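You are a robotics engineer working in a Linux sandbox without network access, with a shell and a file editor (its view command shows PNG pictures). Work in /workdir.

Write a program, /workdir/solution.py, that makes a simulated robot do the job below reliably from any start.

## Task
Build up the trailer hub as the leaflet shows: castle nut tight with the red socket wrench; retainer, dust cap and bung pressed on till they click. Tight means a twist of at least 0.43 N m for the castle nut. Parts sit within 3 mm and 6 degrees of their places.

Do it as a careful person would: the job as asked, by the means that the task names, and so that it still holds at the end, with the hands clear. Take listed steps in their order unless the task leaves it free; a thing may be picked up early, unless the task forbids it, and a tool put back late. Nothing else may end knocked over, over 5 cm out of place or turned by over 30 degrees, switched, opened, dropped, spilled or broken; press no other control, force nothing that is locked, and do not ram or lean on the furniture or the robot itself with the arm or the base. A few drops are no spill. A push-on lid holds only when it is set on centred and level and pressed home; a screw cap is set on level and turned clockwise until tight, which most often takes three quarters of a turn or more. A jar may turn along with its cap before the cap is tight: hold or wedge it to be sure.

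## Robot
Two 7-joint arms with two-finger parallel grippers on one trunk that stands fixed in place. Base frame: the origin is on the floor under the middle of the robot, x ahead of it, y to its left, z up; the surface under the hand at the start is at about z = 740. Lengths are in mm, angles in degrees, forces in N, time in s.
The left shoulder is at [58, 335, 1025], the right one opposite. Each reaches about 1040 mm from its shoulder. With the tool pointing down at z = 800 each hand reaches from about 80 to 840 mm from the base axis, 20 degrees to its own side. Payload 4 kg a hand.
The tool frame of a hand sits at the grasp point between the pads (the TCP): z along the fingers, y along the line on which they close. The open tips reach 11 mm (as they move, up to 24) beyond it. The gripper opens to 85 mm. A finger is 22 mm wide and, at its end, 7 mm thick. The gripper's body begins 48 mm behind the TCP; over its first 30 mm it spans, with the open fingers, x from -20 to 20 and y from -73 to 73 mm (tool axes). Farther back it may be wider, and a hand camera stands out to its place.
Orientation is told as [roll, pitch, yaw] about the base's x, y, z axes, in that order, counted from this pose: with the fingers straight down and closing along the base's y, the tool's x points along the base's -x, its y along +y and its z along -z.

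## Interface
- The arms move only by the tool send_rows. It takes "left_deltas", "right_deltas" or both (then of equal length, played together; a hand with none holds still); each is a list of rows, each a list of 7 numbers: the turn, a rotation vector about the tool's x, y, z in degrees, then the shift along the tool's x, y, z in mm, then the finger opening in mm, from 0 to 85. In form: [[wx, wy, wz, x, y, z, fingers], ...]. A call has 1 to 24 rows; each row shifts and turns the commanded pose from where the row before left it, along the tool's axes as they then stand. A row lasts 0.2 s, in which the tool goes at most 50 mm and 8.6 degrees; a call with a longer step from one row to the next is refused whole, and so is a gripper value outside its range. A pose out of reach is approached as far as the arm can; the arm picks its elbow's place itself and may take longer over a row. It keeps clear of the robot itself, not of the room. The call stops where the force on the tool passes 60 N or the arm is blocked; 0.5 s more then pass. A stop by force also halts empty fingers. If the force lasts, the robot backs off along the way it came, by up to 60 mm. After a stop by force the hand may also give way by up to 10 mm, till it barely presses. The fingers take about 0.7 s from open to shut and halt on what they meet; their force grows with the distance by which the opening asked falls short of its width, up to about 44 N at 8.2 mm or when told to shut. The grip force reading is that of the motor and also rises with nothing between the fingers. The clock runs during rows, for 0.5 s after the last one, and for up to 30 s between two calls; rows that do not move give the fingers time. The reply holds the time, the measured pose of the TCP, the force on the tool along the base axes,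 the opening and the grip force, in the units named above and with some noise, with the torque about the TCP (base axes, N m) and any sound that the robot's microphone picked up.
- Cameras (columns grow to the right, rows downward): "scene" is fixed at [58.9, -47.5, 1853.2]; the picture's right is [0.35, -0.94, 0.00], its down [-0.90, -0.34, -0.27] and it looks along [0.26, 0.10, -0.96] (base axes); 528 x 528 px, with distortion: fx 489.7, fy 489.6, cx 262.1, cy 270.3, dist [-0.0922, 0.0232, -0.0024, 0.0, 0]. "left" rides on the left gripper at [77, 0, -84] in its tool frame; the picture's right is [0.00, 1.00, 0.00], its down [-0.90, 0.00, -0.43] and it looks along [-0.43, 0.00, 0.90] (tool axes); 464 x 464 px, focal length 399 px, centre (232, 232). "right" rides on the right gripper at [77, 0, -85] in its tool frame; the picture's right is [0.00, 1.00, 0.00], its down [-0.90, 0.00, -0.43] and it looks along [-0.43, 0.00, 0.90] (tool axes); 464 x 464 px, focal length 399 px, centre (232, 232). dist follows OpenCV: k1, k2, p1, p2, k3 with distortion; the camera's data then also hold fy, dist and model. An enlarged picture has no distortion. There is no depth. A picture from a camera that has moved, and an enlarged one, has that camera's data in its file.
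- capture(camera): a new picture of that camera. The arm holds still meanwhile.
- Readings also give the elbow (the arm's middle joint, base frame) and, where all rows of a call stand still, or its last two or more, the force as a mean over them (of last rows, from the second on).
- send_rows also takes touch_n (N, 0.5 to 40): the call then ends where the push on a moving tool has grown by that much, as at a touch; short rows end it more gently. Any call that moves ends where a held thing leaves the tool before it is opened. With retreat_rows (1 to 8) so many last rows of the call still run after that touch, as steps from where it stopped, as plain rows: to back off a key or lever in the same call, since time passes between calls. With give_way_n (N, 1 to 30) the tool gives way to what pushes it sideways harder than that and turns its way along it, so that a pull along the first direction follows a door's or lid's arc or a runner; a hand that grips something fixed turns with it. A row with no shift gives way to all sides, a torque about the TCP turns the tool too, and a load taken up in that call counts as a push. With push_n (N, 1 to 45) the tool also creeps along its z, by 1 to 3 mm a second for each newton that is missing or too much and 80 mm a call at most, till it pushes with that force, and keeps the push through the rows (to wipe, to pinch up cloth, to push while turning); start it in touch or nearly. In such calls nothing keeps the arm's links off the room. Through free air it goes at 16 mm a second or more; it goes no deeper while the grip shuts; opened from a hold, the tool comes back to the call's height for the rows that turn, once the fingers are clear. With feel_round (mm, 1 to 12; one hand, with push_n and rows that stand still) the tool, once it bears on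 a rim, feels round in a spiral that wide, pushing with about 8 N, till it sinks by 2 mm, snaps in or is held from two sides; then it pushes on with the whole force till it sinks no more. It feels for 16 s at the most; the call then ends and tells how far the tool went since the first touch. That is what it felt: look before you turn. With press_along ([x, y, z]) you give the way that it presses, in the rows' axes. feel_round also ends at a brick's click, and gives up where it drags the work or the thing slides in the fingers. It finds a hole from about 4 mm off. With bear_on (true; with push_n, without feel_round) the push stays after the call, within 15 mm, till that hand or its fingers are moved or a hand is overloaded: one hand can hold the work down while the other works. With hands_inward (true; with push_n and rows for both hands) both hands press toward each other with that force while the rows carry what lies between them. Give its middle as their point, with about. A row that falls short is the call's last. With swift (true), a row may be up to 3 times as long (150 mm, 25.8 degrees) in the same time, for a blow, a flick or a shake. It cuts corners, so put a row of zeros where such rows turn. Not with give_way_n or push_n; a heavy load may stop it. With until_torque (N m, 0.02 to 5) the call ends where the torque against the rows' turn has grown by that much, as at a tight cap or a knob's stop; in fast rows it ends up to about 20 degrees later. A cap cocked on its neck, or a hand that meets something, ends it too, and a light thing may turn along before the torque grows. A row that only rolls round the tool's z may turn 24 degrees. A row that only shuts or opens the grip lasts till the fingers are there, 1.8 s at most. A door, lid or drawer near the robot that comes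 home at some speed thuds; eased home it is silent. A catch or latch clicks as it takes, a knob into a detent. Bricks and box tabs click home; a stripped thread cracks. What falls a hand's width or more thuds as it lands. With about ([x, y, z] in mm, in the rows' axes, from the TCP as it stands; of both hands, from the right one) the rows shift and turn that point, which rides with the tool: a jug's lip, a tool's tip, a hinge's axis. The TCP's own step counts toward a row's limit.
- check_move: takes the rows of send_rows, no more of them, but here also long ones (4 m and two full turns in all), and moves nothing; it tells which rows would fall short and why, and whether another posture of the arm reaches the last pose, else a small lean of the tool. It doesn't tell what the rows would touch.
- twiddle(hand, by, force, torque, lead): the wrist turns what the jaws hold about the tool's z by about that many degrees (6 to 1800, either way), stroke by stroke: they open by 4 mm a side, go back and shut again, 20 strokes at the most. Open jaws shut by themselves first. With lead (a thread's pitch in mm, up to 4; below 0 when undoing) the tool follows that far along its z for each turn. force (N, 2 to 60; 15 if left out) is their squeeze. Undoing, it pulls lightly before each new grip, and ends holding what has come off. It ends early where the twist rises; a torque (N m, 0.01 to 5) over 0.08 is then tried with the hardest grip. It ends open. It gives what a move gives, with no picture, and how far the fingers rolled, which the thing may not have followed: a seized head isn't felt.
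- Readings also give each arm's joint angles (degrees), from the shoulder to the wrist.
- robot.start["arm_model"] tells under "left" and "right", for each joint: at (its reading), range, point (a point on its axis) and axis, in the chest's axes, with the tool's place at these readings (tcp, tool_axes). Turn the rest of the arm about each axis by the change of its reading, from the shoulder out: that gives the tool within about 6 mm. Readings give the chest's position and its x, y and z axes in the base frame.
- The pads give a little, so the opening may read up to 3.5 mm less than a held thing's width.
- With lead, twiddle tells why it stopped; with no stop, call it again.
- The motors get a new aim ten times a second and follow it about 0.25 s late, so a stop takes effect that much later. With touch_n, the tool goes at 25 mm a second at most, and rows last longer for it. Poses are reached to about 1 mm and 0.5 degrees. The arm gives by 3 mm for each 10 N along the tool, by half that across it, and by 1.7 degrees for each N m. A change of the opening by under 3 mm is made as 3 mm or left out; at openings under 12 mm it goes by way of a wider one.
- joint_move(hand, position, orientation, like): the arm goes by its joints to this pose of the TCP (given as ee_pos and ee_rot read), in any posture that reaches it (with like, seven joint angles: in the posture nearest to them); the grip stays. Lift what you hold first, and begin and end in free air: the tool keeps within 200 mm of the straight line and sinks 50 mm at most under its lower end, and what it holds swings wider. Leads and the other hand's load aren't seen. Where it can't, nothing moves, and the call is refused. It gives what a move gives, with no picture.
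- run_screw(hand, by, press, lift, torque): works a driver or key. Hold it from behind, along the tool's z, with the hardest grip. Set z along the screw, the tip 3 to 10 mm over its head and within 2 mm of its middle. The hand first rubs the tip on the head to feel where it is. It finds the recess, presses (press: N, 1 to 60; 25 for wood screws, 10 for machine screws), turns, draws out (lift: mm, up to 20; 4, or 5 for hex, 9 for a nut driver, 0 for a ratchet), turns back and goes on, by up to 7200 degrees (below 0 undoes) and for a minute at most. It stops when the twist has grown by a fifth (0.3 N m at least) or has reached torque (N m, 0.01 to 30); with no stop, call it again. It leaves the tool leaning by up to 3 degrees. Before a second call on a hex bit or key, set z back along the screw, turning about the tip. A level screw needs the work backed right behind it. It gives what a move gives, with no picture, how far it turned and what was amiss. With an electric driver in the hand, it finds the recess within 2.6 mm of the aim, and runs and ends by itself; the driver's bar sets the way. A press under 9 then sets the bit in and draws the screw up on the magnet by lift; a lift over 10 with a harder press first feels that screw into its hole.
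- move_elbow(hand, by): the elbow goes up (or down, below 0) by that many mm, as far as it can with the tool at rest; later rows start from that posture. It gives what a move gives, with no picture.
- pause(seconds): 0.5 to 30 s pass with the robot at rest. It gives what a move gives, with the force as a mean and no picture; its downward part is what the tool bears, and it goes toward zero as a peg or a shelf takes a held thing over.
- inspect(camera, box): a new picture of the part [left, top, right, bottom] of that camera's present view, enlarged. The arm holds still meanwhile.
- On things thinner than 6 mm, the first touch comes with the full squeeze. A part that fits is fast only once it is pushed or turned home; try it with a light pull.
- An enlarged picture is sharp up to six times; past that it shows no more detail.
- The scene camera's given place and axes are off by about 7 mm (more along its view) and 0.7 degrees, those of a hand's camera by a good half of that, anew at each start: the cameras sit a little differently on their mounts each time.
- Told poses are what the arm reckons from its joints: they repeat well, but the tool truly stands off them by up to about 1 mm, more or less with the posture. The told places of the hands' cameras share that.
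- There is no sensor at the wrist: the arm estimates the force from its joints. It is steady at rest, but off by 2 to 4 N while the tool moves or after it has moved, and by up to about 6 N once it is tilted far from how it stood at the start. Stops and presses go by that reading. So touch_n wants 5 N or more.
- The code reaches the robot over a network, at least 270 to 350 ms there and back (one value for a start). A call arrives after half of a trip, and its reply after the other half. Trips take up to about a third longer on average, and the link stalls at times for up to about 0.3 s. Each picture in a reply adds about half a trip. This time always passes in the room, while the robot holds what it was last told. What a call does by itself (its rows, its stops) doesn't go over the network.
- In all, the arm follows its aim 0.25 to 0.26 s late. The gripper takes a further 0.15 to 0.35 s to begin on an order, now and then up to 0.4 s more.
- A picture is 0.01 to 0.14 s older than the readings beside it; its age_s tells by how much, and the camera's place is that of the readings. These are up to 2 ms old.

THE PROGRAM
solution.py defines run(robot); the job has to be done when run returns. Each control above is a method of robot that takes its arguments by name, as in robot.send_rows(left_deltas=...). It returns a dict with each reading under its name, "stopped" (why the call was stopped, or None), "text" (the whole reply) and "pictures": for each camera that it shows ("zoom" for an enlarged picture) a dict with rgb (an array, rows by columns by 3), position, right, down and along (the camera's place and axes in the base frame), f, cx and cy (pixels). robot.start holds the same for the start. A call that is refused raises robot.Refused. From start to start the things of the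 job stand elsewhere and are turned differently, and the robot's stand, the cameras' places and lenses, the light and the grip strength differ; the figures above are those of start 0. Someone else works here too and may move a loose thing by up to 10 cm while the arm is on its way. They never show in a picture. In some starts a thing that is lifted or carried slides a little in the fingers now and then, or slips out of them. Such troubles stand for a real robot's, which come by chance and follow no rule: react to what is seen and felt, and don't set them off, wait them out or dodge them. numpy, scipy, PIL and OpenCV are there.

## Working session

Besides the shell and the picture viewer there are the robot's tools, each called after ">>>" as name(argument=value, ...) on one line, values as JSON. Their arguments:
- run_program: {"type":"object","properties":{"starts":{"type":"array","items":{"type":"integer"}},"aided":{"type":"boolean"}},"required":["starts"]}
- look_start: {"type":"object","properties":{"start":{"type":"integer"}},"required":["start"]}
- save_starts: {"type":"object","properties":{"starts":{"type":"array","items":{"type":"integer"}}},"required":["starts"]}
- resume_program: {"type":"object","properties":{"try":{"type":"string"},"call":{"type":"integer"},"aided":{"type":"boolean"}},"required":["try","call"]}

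Start 0 reads:
time: 0.0
left_ee_pos: [465.5, 280.7, 1092.9]
left_ee_rot: [0.0, 0.0, 0.0]
left_contact_force: [0.0, 0.0, 0.0]
left_moment: [0.0, 0.0, 0.0]
left_opening: 85.2
left_grasp_force: 0.1
left_joint angles: [-22.3, 17.2, -40.3, 81.7, 11.1, 85.1, 162.4]
left_elbow: [169.0, 382.0, 1428.2]
right_ee_pos: [356.8, -118.7, 1166.6]
right_ee_rot: [0.0, 0.0, 0.0]
right_contact_force: [0.0, 0.0, 0.0]
right_moment: [0.0, 0.0, 0.0]
right_opening: 85.2
right_grasp_force: 0.0
right_joint angles: [32.3, 7.2, -3.5, 76.7, 0.4, 96.1, 144.2]
right_elbow: [106.9, -307.0, 1442.0]
chest position: [0.1, 0.0, 1024.6]
chest axes: [[1.0, -0.0004, 0.0], [0.0004, 1.0, 0.0], [0.0, 0.0, 1.0]]
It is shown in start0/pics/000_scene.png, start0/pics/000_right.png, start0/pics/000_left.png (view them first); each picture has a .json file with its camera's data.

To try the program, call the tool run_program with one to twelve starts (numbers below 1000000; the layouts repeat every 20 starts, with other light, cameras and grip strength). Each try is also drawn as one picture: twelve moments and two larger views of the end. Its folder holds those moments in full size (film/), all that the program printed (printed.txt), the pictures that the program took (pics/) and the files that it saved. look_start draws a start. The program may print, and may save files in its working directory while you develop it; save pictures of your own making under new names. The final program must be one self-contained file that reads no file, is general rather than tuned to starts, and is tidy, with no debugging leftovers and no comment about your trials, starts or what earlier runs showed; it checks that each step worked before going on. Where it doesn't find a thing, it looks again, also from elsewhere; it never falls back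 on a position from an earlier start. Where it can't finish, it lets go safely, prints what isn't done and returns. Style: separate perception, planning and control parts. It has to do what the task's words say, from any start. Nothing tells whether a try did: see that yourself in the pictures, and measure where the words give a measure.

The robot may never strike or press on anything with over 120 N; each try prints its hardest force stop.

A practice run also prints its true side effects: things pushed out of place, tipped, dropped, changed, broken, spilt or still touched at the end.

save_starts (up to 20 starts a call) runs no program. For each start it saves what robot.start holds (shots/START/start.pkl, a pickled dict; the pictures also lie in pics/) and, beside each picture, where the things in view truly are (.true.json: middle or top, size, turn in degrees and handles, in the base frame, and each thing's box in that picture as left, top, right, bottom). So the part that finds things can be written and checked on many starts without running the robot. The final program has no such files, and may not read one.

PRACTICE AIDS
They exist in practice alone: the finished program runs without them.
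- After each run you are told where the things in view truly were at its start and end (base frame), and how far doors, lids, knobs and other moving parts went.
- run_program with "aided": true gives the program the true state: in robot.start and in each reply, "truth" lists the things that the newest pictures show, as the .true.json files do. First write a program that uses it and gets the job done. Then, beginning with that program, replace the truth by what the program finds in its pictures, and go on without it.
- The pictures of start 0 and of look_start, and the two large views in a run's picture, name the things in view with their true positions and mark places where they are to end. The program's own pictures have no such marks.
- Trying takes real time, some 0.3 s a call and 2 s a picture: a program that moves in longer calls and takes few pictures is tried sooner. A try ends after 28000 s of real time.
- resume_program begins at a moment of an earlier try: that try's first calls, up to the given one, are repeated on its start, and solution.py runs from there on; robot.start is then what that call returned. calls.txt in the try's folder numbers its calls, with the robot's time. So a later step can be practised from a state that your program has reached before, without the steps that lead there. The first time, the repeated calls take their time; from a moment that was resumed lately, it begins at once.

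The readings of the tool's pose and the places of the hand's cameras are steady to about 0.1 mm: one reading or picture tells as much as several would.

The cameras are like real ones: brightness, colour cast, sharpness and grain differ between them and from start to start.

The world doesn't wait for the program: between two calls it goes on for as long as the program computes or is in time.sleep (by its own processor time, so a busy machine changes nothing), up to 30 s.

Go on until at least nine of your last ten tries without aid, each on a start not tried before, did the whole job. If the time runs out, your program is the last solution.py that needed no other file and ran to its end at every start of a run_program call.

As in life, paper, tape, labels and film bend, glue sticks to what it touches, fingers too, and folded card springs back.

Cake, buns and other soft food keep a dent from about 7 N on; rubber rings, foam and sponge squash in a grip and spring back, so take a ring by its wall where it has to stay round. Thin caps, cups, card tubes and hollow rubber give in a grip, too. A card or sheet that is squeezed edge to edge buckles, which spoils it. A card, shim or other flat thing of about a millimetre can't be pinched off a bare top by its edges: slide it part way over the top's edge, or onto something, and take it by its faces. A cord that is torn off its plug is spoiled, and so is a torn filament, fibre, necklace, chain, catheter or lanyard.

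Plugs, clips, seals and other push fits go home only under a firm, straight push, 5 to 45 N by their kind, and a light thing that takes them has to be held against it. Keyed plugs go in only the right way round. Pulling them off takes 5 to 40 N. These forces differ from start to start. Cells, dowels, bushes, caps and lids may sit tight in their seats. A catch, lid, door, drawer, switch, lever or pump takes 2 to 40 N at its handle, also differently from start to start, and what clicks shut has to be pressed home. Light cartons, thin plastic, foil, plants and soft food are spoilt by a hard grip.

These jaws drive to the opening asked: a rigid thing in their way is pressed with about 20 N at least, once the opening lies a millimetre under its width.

```bash
cd /workdir; ls -laR . | head -50; cat start0/pics/*.json; nproc; free -g; python3 -c "import cv2, numpy, scipy; print(cv2.__version__, numpy.__version__, scipy.__version__)"
```

```text
.:
total 16
drwxr-xr-x  4 agent agent 4096 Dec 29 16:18 .
drwxr-xr-x 22 root  root  4096 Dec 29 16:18 ..
drwxr-xr-x  2 agent agent 4096 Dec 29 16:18 pics
drwxr-xr-x  3 agent agent 4096 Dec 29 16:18 start0

./pics:
total 8
drwxr-xr-x 2 agent agent 4096 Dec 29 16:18 .
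drwxr-xr-x 4 agent agent 4096 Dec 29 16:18 ..

./start0:
total 12
drwxr-xr-x 3 agent agent 4096 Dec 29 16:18 .
drwxr-xr-x 4 agent agent 4096 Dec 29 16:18 ..
drwxr-xr-x 2 agent agent 4096 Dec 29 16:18 pics

./start0/pics:
total 952
drwxr-xr-x 2 agent agent   4096 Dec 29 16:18 .
drwxr-xr-x 3 agent agent   4096 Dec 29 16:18 ..
-rw-r--r-- 1 agent agent    193 Jan  1  1970 000_left.json
-rw-r--r-- 1 agent agent 260642 Jan  1  1970 000_left.png
-rw-r--r-- 1 agent agent    193 Jan  1  1970 000_right.json
-rw-r--r-- 1 agent agent 308888 Jan  1  1970 000_right.png
-rw-r--r-- 1 agent agent    271 Jan  1  1970 000_scene.json
-rw-r--r-- 1 agent agent 379669 Jan  1  1970 000_scene.png
{"position": [388.5, 280.4, 1177.8], "right": [0.0007, 1.0, 0.0012], "down": [0.9024, -0.0011, 0.4308], "along": [0.4308, 0.0008, -0.9024], "f": 398.7, "cx": 232.0, "cy": 232.0, "age_s": 0.048}{"position": [280.9, -118.8, 1251.6], "right": [0.0008, 1.0, 0.001], "down": [0.9029, -0.0012, 0.4299], "along": [0.4299, 0.0006, -0.9029], "f": 398.7, "cx": 232.0, "cy": 232.0, "age_s": 0.048}{"position": [58.9, -47.5, 1853.2], "right": [0.3539, -0.9353, 0.0], "down": [-0.8998, -0.3405, -0.2728], "along": [0.2552, 0.0965, -0.9621], "f": 489.7, "cx": 262.1, "cy": 270.3, "fy": 489.6, "dist": [-0.0922, 0.0232, -0.0024, 0.0, 0], "model": "radial", "age_s": 0.074}2
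               total        used        free      shared  buff/cache   available
Mem:               3           0           3           0           0           3
Swap:              0           0           0
4.12.0 2.3.5 1.16.1
```

View /workdir/start0/pics/000_scene.png

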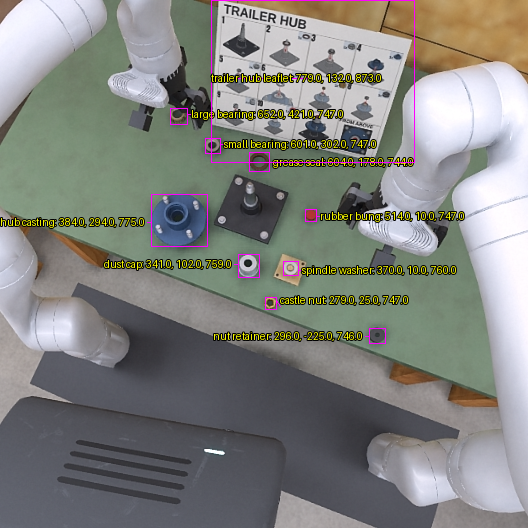

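View /workdir/start0/pics/000_right.png

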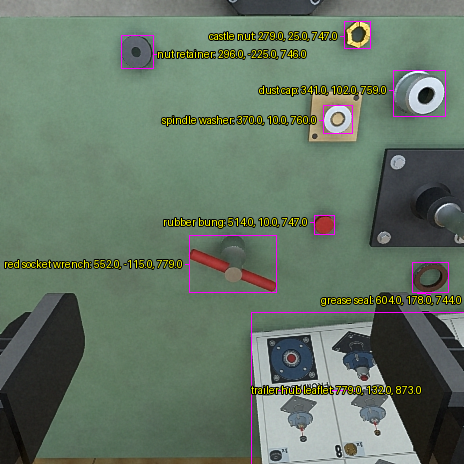

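View /workdir/start0/pics/000_left.png

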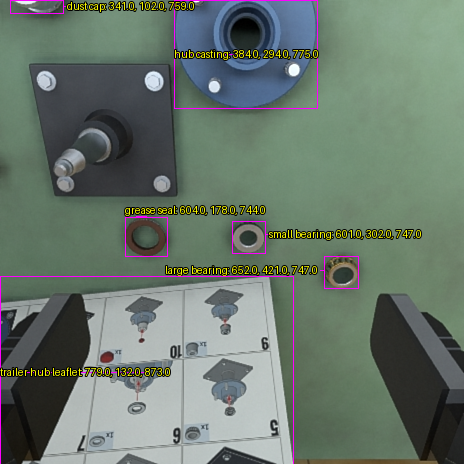

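>>> save_starts(starts=[0,1,2,3,4,5,6,7,8,9,10,11,12,13,14,15,16,17,18,19])

```text
shots/0: start.pkl, pics/000_scene.true.json, pics/000_right.true.json, pics/000_left.true.json
shots/1: start.pkl, pics/000_scene.true.json, pics/000_right.true.json, pics/000_left.true.json
shots/2: start.pkl, pics/000_scene.true.json, pics/000_right.true.json, pics/000_left.true.json
shots/3: start.pkl, pics/000_scene.true.json, pics/000_right.true.json, pics/000_left.true.json
shots/4: start.pkl, pics/000_scene.true.json, pics/000_right.true.json, pics/000_left.true.json
shots/5: start.pkl, pics/000_scene.true.json, pics/000_right.true.json, pics/000_left.true.json
shots/6: start.pkl, pics/000_scene.true.json, pics/000_right.true.json, pics/000_left.true.json
shots/7: start.pkl, pics/000_scene.true.json, pics/000_right.true.json, pics/000_left.true.json
shots/8: start.pkl, pics/000_scene.true.json, pics/000_right.true.json, pics/000_left.true.json
shots/9: start.pkl, pics/000_scene.true.json, pics/000_right.true.json, pics/000_left.true.json
shots/10: start.pkl, pics/000_scene.true.json, pics/000_right.true.json, pics/000_left.true.json
shots/11: start.pkl, pics/000_scene.true.json, pics/000_right.true.json, pics/000_left.true.json
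shots/12: start.pkl, pics/000_scene.true.json, pics/000_right.true.json, pics/000_left.true.json
shots/13: start.pkl, pics/000_scene.true.json, pics/000_right.true.json, pics/000_left.true.json
shots/14: start.pkl, pics/000_scene.true.json, pics/000_right.true.json, pics/000_left.true.json
shots/15: start.pkl, pics/000_scene.true.json, pics/000_right.true.json, pics/000_left.true.json
shots/16: start.pkl, pics/000_scene.true.json, pics/000_right.true.json, pics/000_left.true.json
shots/17: start.pkl, pics/000_scene.true.json, pics/000_right.true.json, pics/000_left.true.json
shots/18: start.pkl, pics/000_scene.true.json, pics/000_right.true.json, pics/000_left.true.json
shots/19: start.pkl, pics/000_scene.true.json, pics/000_right.true.json, pics/000_left.true.json
```

```bash
cd /workdir; cat > solution.py <<'EOF'
import numpy as np
def run(robot):
    print({k:(v if k not in('pictures',) else list(v)) for k,v in robot.start.items()})
    r = robot.inspect(camera="scene", box=[205,0,420,170])
    print(r['text'])
    r = robot.inspect(camera="scene", box=[210,0,310,80])
    r = robot.inspect(camera="scene", box=[300,10,410,100])
    r = robot.inspect(camera="scene", box=[205,60,305,150])
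    r = robot.inspect(camera="scene", box=[290,80,400,170])
    print({k:(v if k not in('pictures',) else {a:{c:(d if c!='rgb' else d.shape) for c,d in b.items()} for a,b in v.items()}) for k,v in r.items()})
EOF
```

```text
(no output)
```

>>> run_program(starts=[0], aided=true)

```text
start 0: the program ran to its end; ended at 3 s after 5 calls; force stops 0; side effects: none; picture: runs/002_start0/film.png
truly, at the start (base frame, mm): grease seal middle [604.0, 178.0, 744.0], turned 43.0 degrees; large bearing middle [652.0, 421.0, 747.0], turned 26.0 degrees; hub casting middle [384.0, 294.0, 775.0], turned -169.0 degrees; small bearing middle [601.0, 302.0, 747.0], turned -155.0 degrees; spindle washer middle [370.0, 10.0, 760.0], turned -90.0 degrees; castle nut middle [279.0, 25.0, 747.0], turned 102.0 degrees; nut retainer middle [296.0, -225.0, 746.0], turned 55.0 degrees; dust cap middle [341.0, 102.0, 759.0], turned -121.0 degrees; rubber bung middle [514.0, 10.0, 747.0], turned -176.0 degrees; red socket wrench middle [552.0, -115.0, 779.0], turned -115.0 degrees; trailer hub leaflet middle [779.0, 132.0, 873.0], turned -83.0 degrees
truly, at the end (base frame, mm): grease seal middle [604.0, 178.0, 744.0], turned 43.0 degrees; large bearing middle [652.0, 421.0, 747.0], turned 26.0 degrees; hub casting middle [384.0, 294.0, 775.0], turned -169.0 degrees; small bearing middle [601.0, 302.0, 747.0], turned -155.0 degrees; spindle washer middle [370.0, 10.0, 760.0], turned -90.0 degrees; castle nut middle [279.0, 25.0, 747.0], turned 102.0 degrees; nut retainer middle [296.0, -225.0, 746.0], turned 55.0 degrees; dust cap middle [341.0, 102.0, 759.0], turned -121.0 degrees; rubber bung middle [514.0, 10.0, 747.0], turned -176.0 degrees;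 red socket wrench middle [552.0, -115.0, 779.0], turned -115.0 degrees; trailer hub leaflet middle [779.0, 132.0, 873.0], turned -83.0 degrees
.0, -306.6, 417.5], [271.5, -180.4, 439.9], [356.9, -118.8, 451.2], [356.7, -118.6, 283.8]], 'axis': [[0.0, 0.0, 1.0], [-0.5349, 0.8449, 0.0], [-0.1056, -0.0668, -0.9922], [-0.5848, 0.8112, 0.0076], [-0.807, -0.5808, -0.107], [-0.5841, 0.8117, 0.0002], [0.0001, -0.0002, 1.0]], 'slides': [False, False, False, False, False, False, False], 'tcp': [356.7, -118.5, 141.7], 'tool_axes': [[-1.0, 0.0002, 0.0001], [0.0002, 1.0, 0.0002], [-0.0001, 0.0002, -1.0]]}}}
2.38 times; it has an f, cx and cy of its own
{'stopped': None, 'text': '4.69 times; it has an f, cx and cy of its own', '4.69 times; it has an f, cx and cy of its own': '', 'truth': [{'name': 'grease seal', 'centre': [604.0, 178.0, 744.0], 'size': [49.0, 49.0, 8.0], 'yaw': 43.0, 'tilt': 0, 'foot_top_z': [740.0, 748.0]}, {'name': 'large bearing', 'centre': [652.0, 421.0, 747.0], 'size': [43.0, 43.0, 15.0], 'yaw': 26.0, 'tilt': 0, 'foot_top_z': [740.0, 755.0]}, {'name': 'hub casting', 'centre': [384.0, 294.0, 775.0], 'size': [130.0, 130.0, 70.0], 'yaw': -169.0, 'tilt': 0, 'foot_top_z': [740.0, 810.0]}, {'name': 'small bearing', 'centre': [601.0, 302.0, 747.0], 'size': [39.0, 39.0, 15.0], 'yaw': -155.0, 'tilt': 0, 'foot_top_z': [740.0, 755.0]}, {'name': 'spindle washer', 'centre': [370.0, 10.0, 760.0], 'size': [33.0, 33.0, 4.0], 'yaw': -90.0, 'tilt': 0, 'foot_top_z': [758.0, 762.0]}, {'name': 'castle nut', 'centre': [279.0, 25.0, 747.0], 'size': [24.0, 28.0, 14.0], 'yaw': 102.0, 'tilt': 0, 'foot_top_z': [740.0, 754.0]}, {'name': 'nut retainer', 'centre': [296.0, -225.0, 746.0], 'size': [34.0, 34.0, 12.0], 'yaw': 55.0, 'tilt': 0, 'foot_top_z': [740.0, 752.0]}, {'name': 'dust cap', 'centre':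 [341.0, 102.0, 759.0], 'size': [49.0, 49.0, 38.0], 'yaw': -121.0, 'tilt': 0, 'foot_top_z': [740.0, 778.0]}, {'name': 'rubber bung', 'centre': [514.0, 10.0, 747.0], 'size': [26.0, 26.0, 14.0], 'yaw': -176.0, 'tilt': 0, 'foot_top_z': [740.0, 754.0]}, {'name': 'red socket wrench', 'centre': [552.0, -115.0, 779.0], 'size': [120.0, 36.0, 78.0], 'yaw': -115.0, 'tilt': 0, 'foot_top_z': [740.0, 818.0]}, {'name': 'trailer hub leaflet', 'centre': [779.0, 132.0, 873.0], 'size': [420.0, 193.0, 265.0], 'yaw': -83.0, 'tilt': 0, 'foot_top_z': [740.0, 1005.0]}], 'pictures': {'zoom': {'position': array([  58.9,  -47.5, 1853.2]), 'right': array([ 0.3539, -0.9353,  0.    ]), 'down': array([-0.8998, -0.3405, -0.2728]), 'along': array([ 0.2552,  0.0965, -0.9621]), 'f': 2297.5, 'cx': -131.5, 'cy': 954.3, 'age_s': 0.099, 'rgb': (528, 528, 3)}}}
```

```bash
cd /workdir; ls -R runs | head -40; cat runs/002_start0/calls.txt; head -c 6000 runs/002_start0/printed.txt; echo; cat shots/0/pics/000_scene.true.json
```

```text
runs:
002_start0

runs/002_start0:
calls.txt
film
film.png
pics
printed.txt
solution.py

runs/002_start0/film:
00_0s.png
01_0s.png
02_0s.png
03_0s.png
04_0s.png
05_0s.png
06_3s.png
07_3s.png
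08_3s.png
09_3s.png
10_3s.png
11_3s.png

runs/002_start0/pics:
000_left.json
000_left.png
000_right.json
000_right.png
000_scene.json
000_scene.png
001_zoom.json
001_zoom.png
002_zoom.json
002_zoom.png
003_zoom.json
003_zoom.png
004_zoom.json
004_zoom.png
1 0.2 s inspect
2 0.7 s inspect
3 1.3 s inspect
4 1.7 s inspect
5 2.2 s inspect
{'stopped': None, 'text': 'time: 0.0\nleft_ee_pos: [465.5, 280.7, 1092.9]\nleft_ee_rot: [0.0, 0.0, 0.0]\nleft_contact_force: [0.0, 0.0, 0.0]\nleft_moment: [0.0, 0.0, 0.0]\nleft_opening: 85.2\nleft_grasp_force: 0.1\nleft_joint angles: [-22.3, 17.2, -40.3, 81.7, 11.1, 85.1, 162.4]\nleft_elbow: [169.0, 382.0, 1428.2]\nright_ee_pos: [356.8, -118.7, 1166.6]\nright_ee_rot: [0.0, 0.0, 0.0]\nright_contact_force: [0.0, 0.0, 0.0]\nright_moment: [0.0, 0.0, 0.0]\nright_opening: 85.2\nright_grasp_force: 0.0\nright_joint angles: [32.3, 7.2, -3.5, 76.7, 0.4, 96.1, 144.2]\nright_elbow: [106.9, -307.0, 1442.0]\nchest position: [0.1, 0.0, 1024.6]\nchest axes: [[1.0, -0.0004, 0.0], [0.0004, 1.0, 0.0], [0.0, 0.0, 1.0]]', 'time': 0.0, 'left_ee_pos': [465.5, 280.7, 1092.9], 'left_ee_rot': [0.0, 0.0, 0.0], 'left_contact_force': [0.0, 0.0, 0.0], 'left_moment': [0.0, 0.0, 0.0], 'left_opening': 85.2, 'left_grasp_force': 0.1, 'left_joint angles': [-22.3, 17.2, -40.3, 81.7, 11.1, 85.1, 162.4], 'left_elbow': [169.0, 382.0, 1428.2], 'right_ee_pos': [356.8, -118.7, 1166.6], 'right_ee_rot': [0.0, 0.0, 0.0], 'right_contact_force': [0.0, 0.0, 0.0], 'right_moment': [0.0, 0.0, 0.0], 'right_opening': 85.2, 'right_grasp_force': 0.0, 'right_joint angles': [32.3, 7.2, -3.5, 76.7, 0.4, 96.1, 144.2], 'right_elbow': [106.9, -307.0, 1442.0], 'chest position': [0.1, 0.0, 1024.6], 'chest axes': [[1.0, -0.0004, 0.0], [0.0004, 1.0, 0.0], [0.0, 0.0, 1.0]], 'truth': [{'name': 'grease seal',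 'centre': [604.0, 178.0, 744.0], 'size': [49.0, 49.0, 8.0], 'yaw': 43.0, 'tilt': 0, 'foot_top_z': [740.0, 748.0]}, {'name': 'large bearing', 'centre': [652.0, 421.0, 747.0], 'size': [43.0, 43.0, 15.0], 'yaw': 26.0, 'tilt': 0, 'foot_top_z': [740.0, 755.0]}, {'name': 'hub casting', 'centre': [384.0, 294.0, 775.0], 'size': [130.0, 130.0, 70.0], 'yaw': -169.0, 'tilt': 0, 'foot_top_z': [740.0, 810.0]}, {'name': 'small bearing', 'centre': [601.0, 302.0, 747.0], 'size': [39.0, 39.0, 15.0], 'yaw': -155.0, 'tilt': 0, 'foot_top_z': [740.0, 755.0]}, {'name': 'spindle washer', 'centre': [370.0, 10.0, 760.0], 'size': [33.0, 33.0, 4.0], 'yaw': -90.0, 'tilt': 0, 'foot_top_z': [758.0, 762.0]}, {'name': 'castle nut', 'centre': [279.0, 25.0, 747.0], 'size': [24.0, 28.0, 14.0], 'yaw': 102.0, 'tilt': 0, 'foot_top_z': [740.0, 754.0]}, {'name': 'nut retainer', 'centre': [296.0, -225.0, 746.0], 'size': [34.0, 34.0, 12.0], 'yaw': 55.0, 'tilt': 0, 'foot_top_z': [740.0, 752.0]}, {'name': 'dust cap', 'centre': [341.0, 102.0, 759.0], 'size': [49.0, 49.0, 38.0], 'yaw': -121.0, 'tilt': 0, 'foot_top_z': [740.0, 778.0]}, {'name': 'rubber bung', 'centre': [514.0, 10.0, 747.0], 'size': [26.0, 26.0, 14.0], 'yaw': -176.0, 'tilt': 0, 'foot_top_z': [740.0, 754.0]}, {'name': 'red socket wrench', 'centre': [552.0, -115.0, 779.0], 'size': [120.0, 36.0, 78.0], 'yaw': -115.0, 'tilt': 0, 'foot_top_z': [740.0, 818.0]}, {'name': 'trailer hub leaflet', 'centre': [779.0, 132.0, 873.0], 'size': [420.0, 193.0, 265.0], 'yaw': -83.0, 'tilt': 0, 'foot_top_z': [740.0, 1005.0]}], 'pictures': ['scene', 'right', 'left'], 'arm_model': {'left': {'at': [-22.32, 17.16, -40.27, 81.71, 11.07, 85.1, 162.39], 'range': [[-175.0, 175.0], [-126.0, 126.0], [-175.0, 175.0], [2.0, 145.0], [-175.0, 175.0], [-117.0, 117.0], [-175.0, 175.0]],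 'point': [[60.0, 330.0, -128.4], [58.0, 335.0, 0.0], [113.0, 364.4, 201.0], [168.6, 382.0, 403.3], [364.7, 313.2, 386.8], [465.3, 281.1, 377.8], [465.3, 281.0, 210.3]], 'axis': [[0.0, 0.0, -1.0], [-0.3798, 0.9251, 0.0], [0.2729, 0.1121, 0.9555], [0.2815, 0.9404, -0.1907], [0.9497, -0.3015, -0.0849], [0.3027, 0.9531, 0.0006], [0.0006, 0.0004, -1.0]], 'slides': [False, False, False, False, False, False, False], 'tcp': [465.4, 281.0, 68.3], 'tool_axes': [[-1.0, 0.0002, -0.0006], [0.0002, 1.0, 0.0004], [0.0006, 0.0004, -1.0]]}, 'right': {'at': [32.34, 7.18, -3.48, 76.69, 0.42, 96.14, 144.25], 'range': [[-175.0, 175.0], [-126.0, 126.0], [-175.0, 175.0], [2.0, 145.0], [-175.0, 175.0], [-117.0, 117.0], [-175.0, 175.0]], 'point': [[60.0, -330.0, -128.4], [62.9, -334.5, 0.0], [88.5, -325.9, 208.7], [107.0, -306.6, 417.5], [271.5, -180.4, 439.9], [356.9, -118.8, 451.2], [356.7, -118.6, 283.8]], 'axis': [[0.0, 0.0, 1.0], [-0.5349, 0.8449, 0.0], [-0.1056, -0.0668, -0.9922], [-0.5848, 0.8112, 0.0076], [-0.807, -0.5808, -0.107], [-0.5841, 0.8117, 0.0002], [0.0001, -0.0002, 1.0]], 'slides': [False, False, False, False, False, False, False], 'tcp': [356.7, -118.5, 141.7], 'tool_axes': [[-1.0, 0.0002, 0.0001], [0.0002, 1.0, 0.0002], [-0.0001, 0.0002, -1.0]]}}}
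2.38 times; it has an f, cx and cy of its own
{'stopped': None, 'text': '4.69 times; it has an f, cx and cy of its own', '4.69 times; it has an f, cx and cy of its own': '', 'truth': [{'name': 'grease seal', 'centre': [604.0, 178.0, 744.0], 'size': [49.0, 49.0, 8.0], 'yaw': 43.0, 'tilt': 0, 'foot_top_z': [740.0, 748.0]}, {'name': 'large bearing', 'centre': [652.0, 421.0, 747.0], 'size': [43.0, 43.0, 15.0], 'yaw': 26.0, 'tilt': 0, 'foot_top_z': [740.0, 755.0]}, {'name': 'hub casting', 'centre': [384.0, 294.0, 775.0], 'size': [130.0, 130.0, 70.0], 'yaw': -169.0, 'tilt': 0, 'foot_top_z': [740.0, 810.0]}, {'name': 'small bearing', 'centre': [601.0, 302.0, 747.0], 'size': [39.0, 39.0, 15.0], 'yaw': -155.0, 'tilt': 0, 'foot_top_z': [740.0, 755.0]}, {'name': 'spindle washer', 'centre': [370.0, 10.0, 760.0], 'size': [33.0, 33.0, 4.0], 'yaw': -90.0, 'tilt': 0, 'foot_top_z': [758.0, 762.0]}, {'name': 'castle nut', 'centre': [279.0, 25.0, 747.0], 'size': [24.0, 28.0, 14.0], 'yaw': 102.0, 'tilt': 0, 'foot_top_z': [740.0, 754.0]}, {'name': 'nut retainer', 'centre': [296.0, -225.0, 746.0], 'size': [34.0, 34.0, 12.0], 'yaw': 55.0, 'tilt': 0, 'foot_top_z': [740.0, 752.0]}, {'name': 'dust cap', 'centre': [341.0, 102.0, 759.0], 'size': [49.0, 49.0, 38.0], 'yaw': -121.0, 'tilt': 0, 'foot_top_z': [740.0, 778.0]}, {'name': 'rubber bung', 'centre': [514.0, 10.0, 747.0], 'size': [26.0, 26.0, 14.0], 'yaw': -176.0, 'tilt': 0, 'foot_top_z': [740.0, 754.0]}, {'name': 'red
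{"time_s": 0.0, "things": [{"name": "grease seal", "centre": [604.0, 178.0, 744.0], "size": [49.0, 49.0, 8.0], "yaw": 43.0, "tilt": 0, "foot_top_z": [740.0, 748.0], "box": [249, 152, 269, 171]}, {"name": "large bearing", "centre": [652.0, 421.0, 747.0], "size": [43.0, 43.0, 15.0], "yaw": 26.0, "tilt": 0, "foot_top_z": [740.0, 755.0], "box": [170, 108, 187, 124]}, {"name": "hub casting", "centre": [384.0, 294.0, 775.0], "size": [130.0, 130.0, 70.0], "yaw": -169.0, "tilt": 0, "foot_top_z": [740.0, 810.0], "box": [151, 194, 207, 246]}, {"name": "small bearing", "centre": [601.0, 302.0, 747.0], "size": [39.0, 39.0, 15.0], "yaw": -155.0, "tilt": 0, "foot_top_z": [740.0, 755.0], "box": [205, 138, 220, 153]}, {"name": "spindle washer", "centre": [370.0, 10.0, 760.0], "size": [33.0, 33.0, 4.0], "yaw": -90.0, "tilt": 0, "foot_top_z": [758.0, 762.0], "box": [283, 261, 298, 275]}, {"name": "castle nut", "centre": [279.0, 25.0, 747.0], "size": [24.0, 28.0, 14.0], "yaw": 102.0, "tilt": 0, "foot_top_z": [740.0, 754.0], "box": [265, 297, 276, 309]}, {"name": "nut retainer", "centre": [296.0, -225.0, 746.0], "size": [34.0, 34.0, 12.0], "yaw": 55.0, "tilt": 0, "foot_top_z": [740.0, 752.0], "box": [369, 328, 385, 343]}, {"name": "dust cap", "centre": [341.0, 102.0, 759.0], "size": [49.0, 49.0, 38.0], "yaw": -121.0, "tilt": 0, "foot_top_z": [740.0, 778.0], "box": [238, 254, 259, 277]}, {"name": "rubber bung", "centre": [514.0, 10.0, 747.0], "size": [26.0, 26.0, 14.0], "yaw": -176.0, "tilt": 0, "foot_top_z": [740.0, 754.0], "box": [305, 209, 316, 221]}, {"name": "red socket wrench", "centre": [552.0, -115.0, 779.0], "size": [120.0, 36.0, 78.0], "yaw": -115.0, "tilt": 0, "foot_top_z": [740.0, 818.0]}, {"name": "trailer hub leaflet", "centre": [779.0, 132.0, 873.0], "size": [420.0, 193.0, 265.0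], "yaw": -83.0, "tilt": 0, "foot_top_z": [740.0, 1005.0], "box": [211, 0, 414, 162]}]}
```

View /workdir/runs/002_start0/film.png

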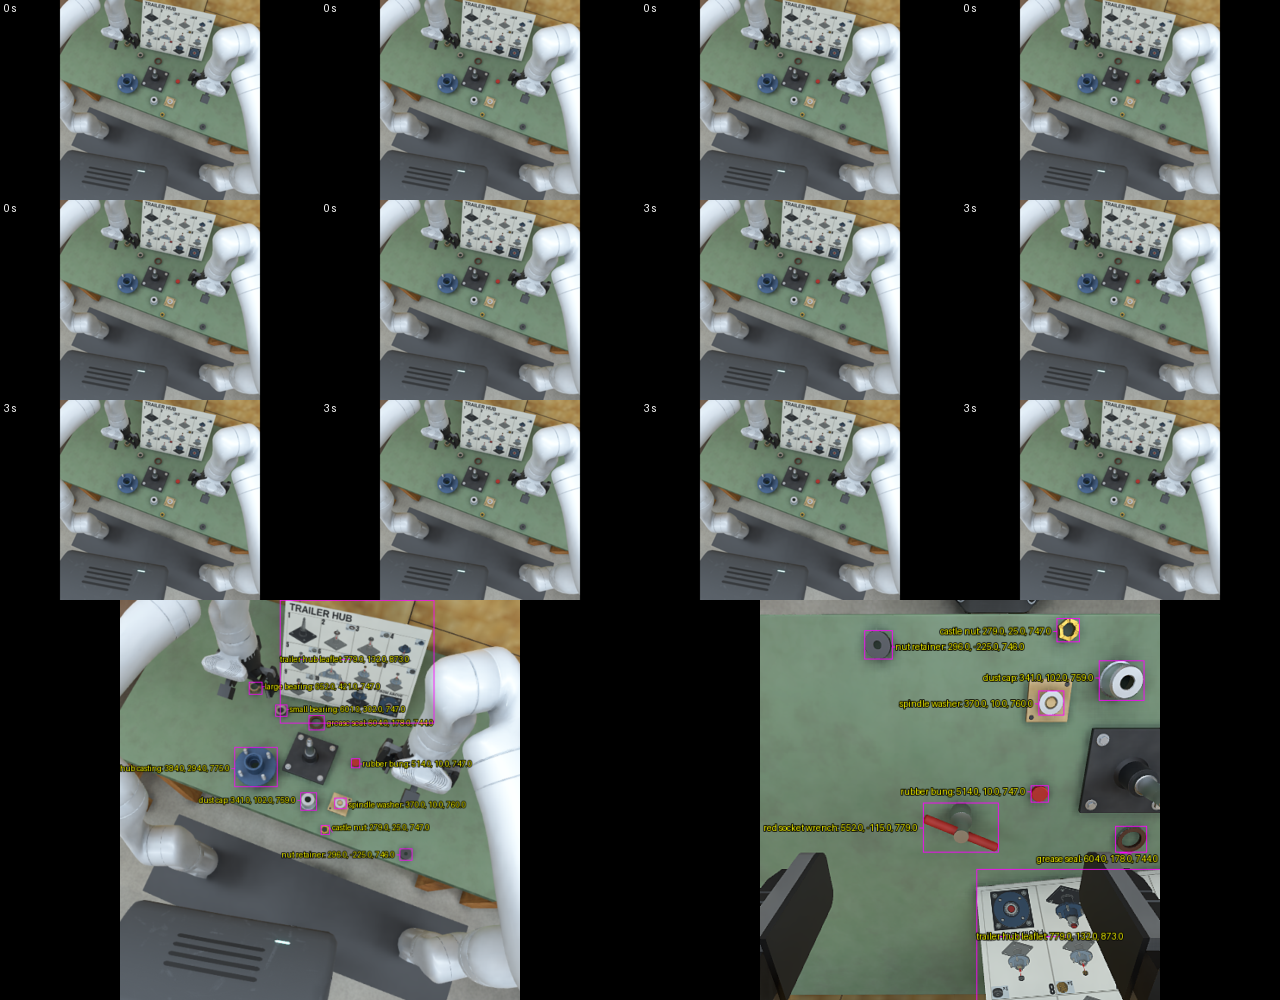

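View /workdir/runs/002_start0/pics/001_zoom.png

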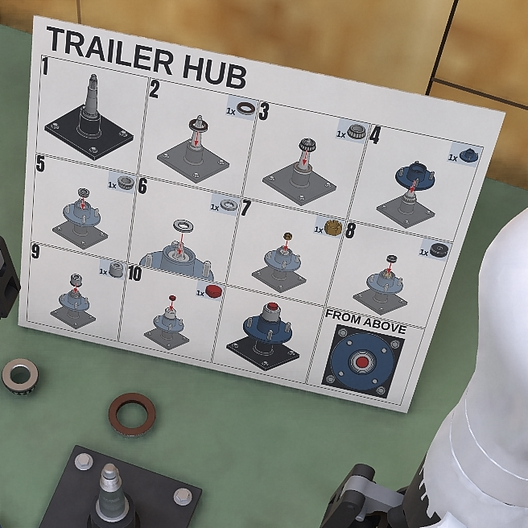

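```bash
cd /workdir; ls runs/002_start0/pics; python3 -c "
from PIL import Image
import glob
ims=[Image.open(f'shots/{i}/pics/000_scene.png') for i in range(20)]
print(ims[0].size)
for k in range(2):
    W=Image.new('RGB',(528*4,400*3))
    for j,im in enumerate(ims[k*10:k*10+10]):
        W.paste(im.crop((0,0,528,400)),((j%4)*528,(j//4)*400))
    W.save(f'pics/scenes{k}.png')
fs=sorted(glob.glob('runs/002_start0/pics/*zoom.png'))[1:]
W=Image.new('RGB',(528*2,528*2))
for j,f in enumerate(fs): W.paste(Image.open(f),((j%2)*528,(j//2)*528))
W.save('pics/leaf.png')
"
```

```text
000_left.json
000_left.png
000_right.json
000_right.png
000_scene.json
000_scene.png
001_zoom.json
001_zoom.png
002_zoom.json
002_zoom.png
003_zoom.json
003_zoom.png
004_zoom.json
004_zoom.png
005_zoom.json
005_zoom.png
(528, 528)
```

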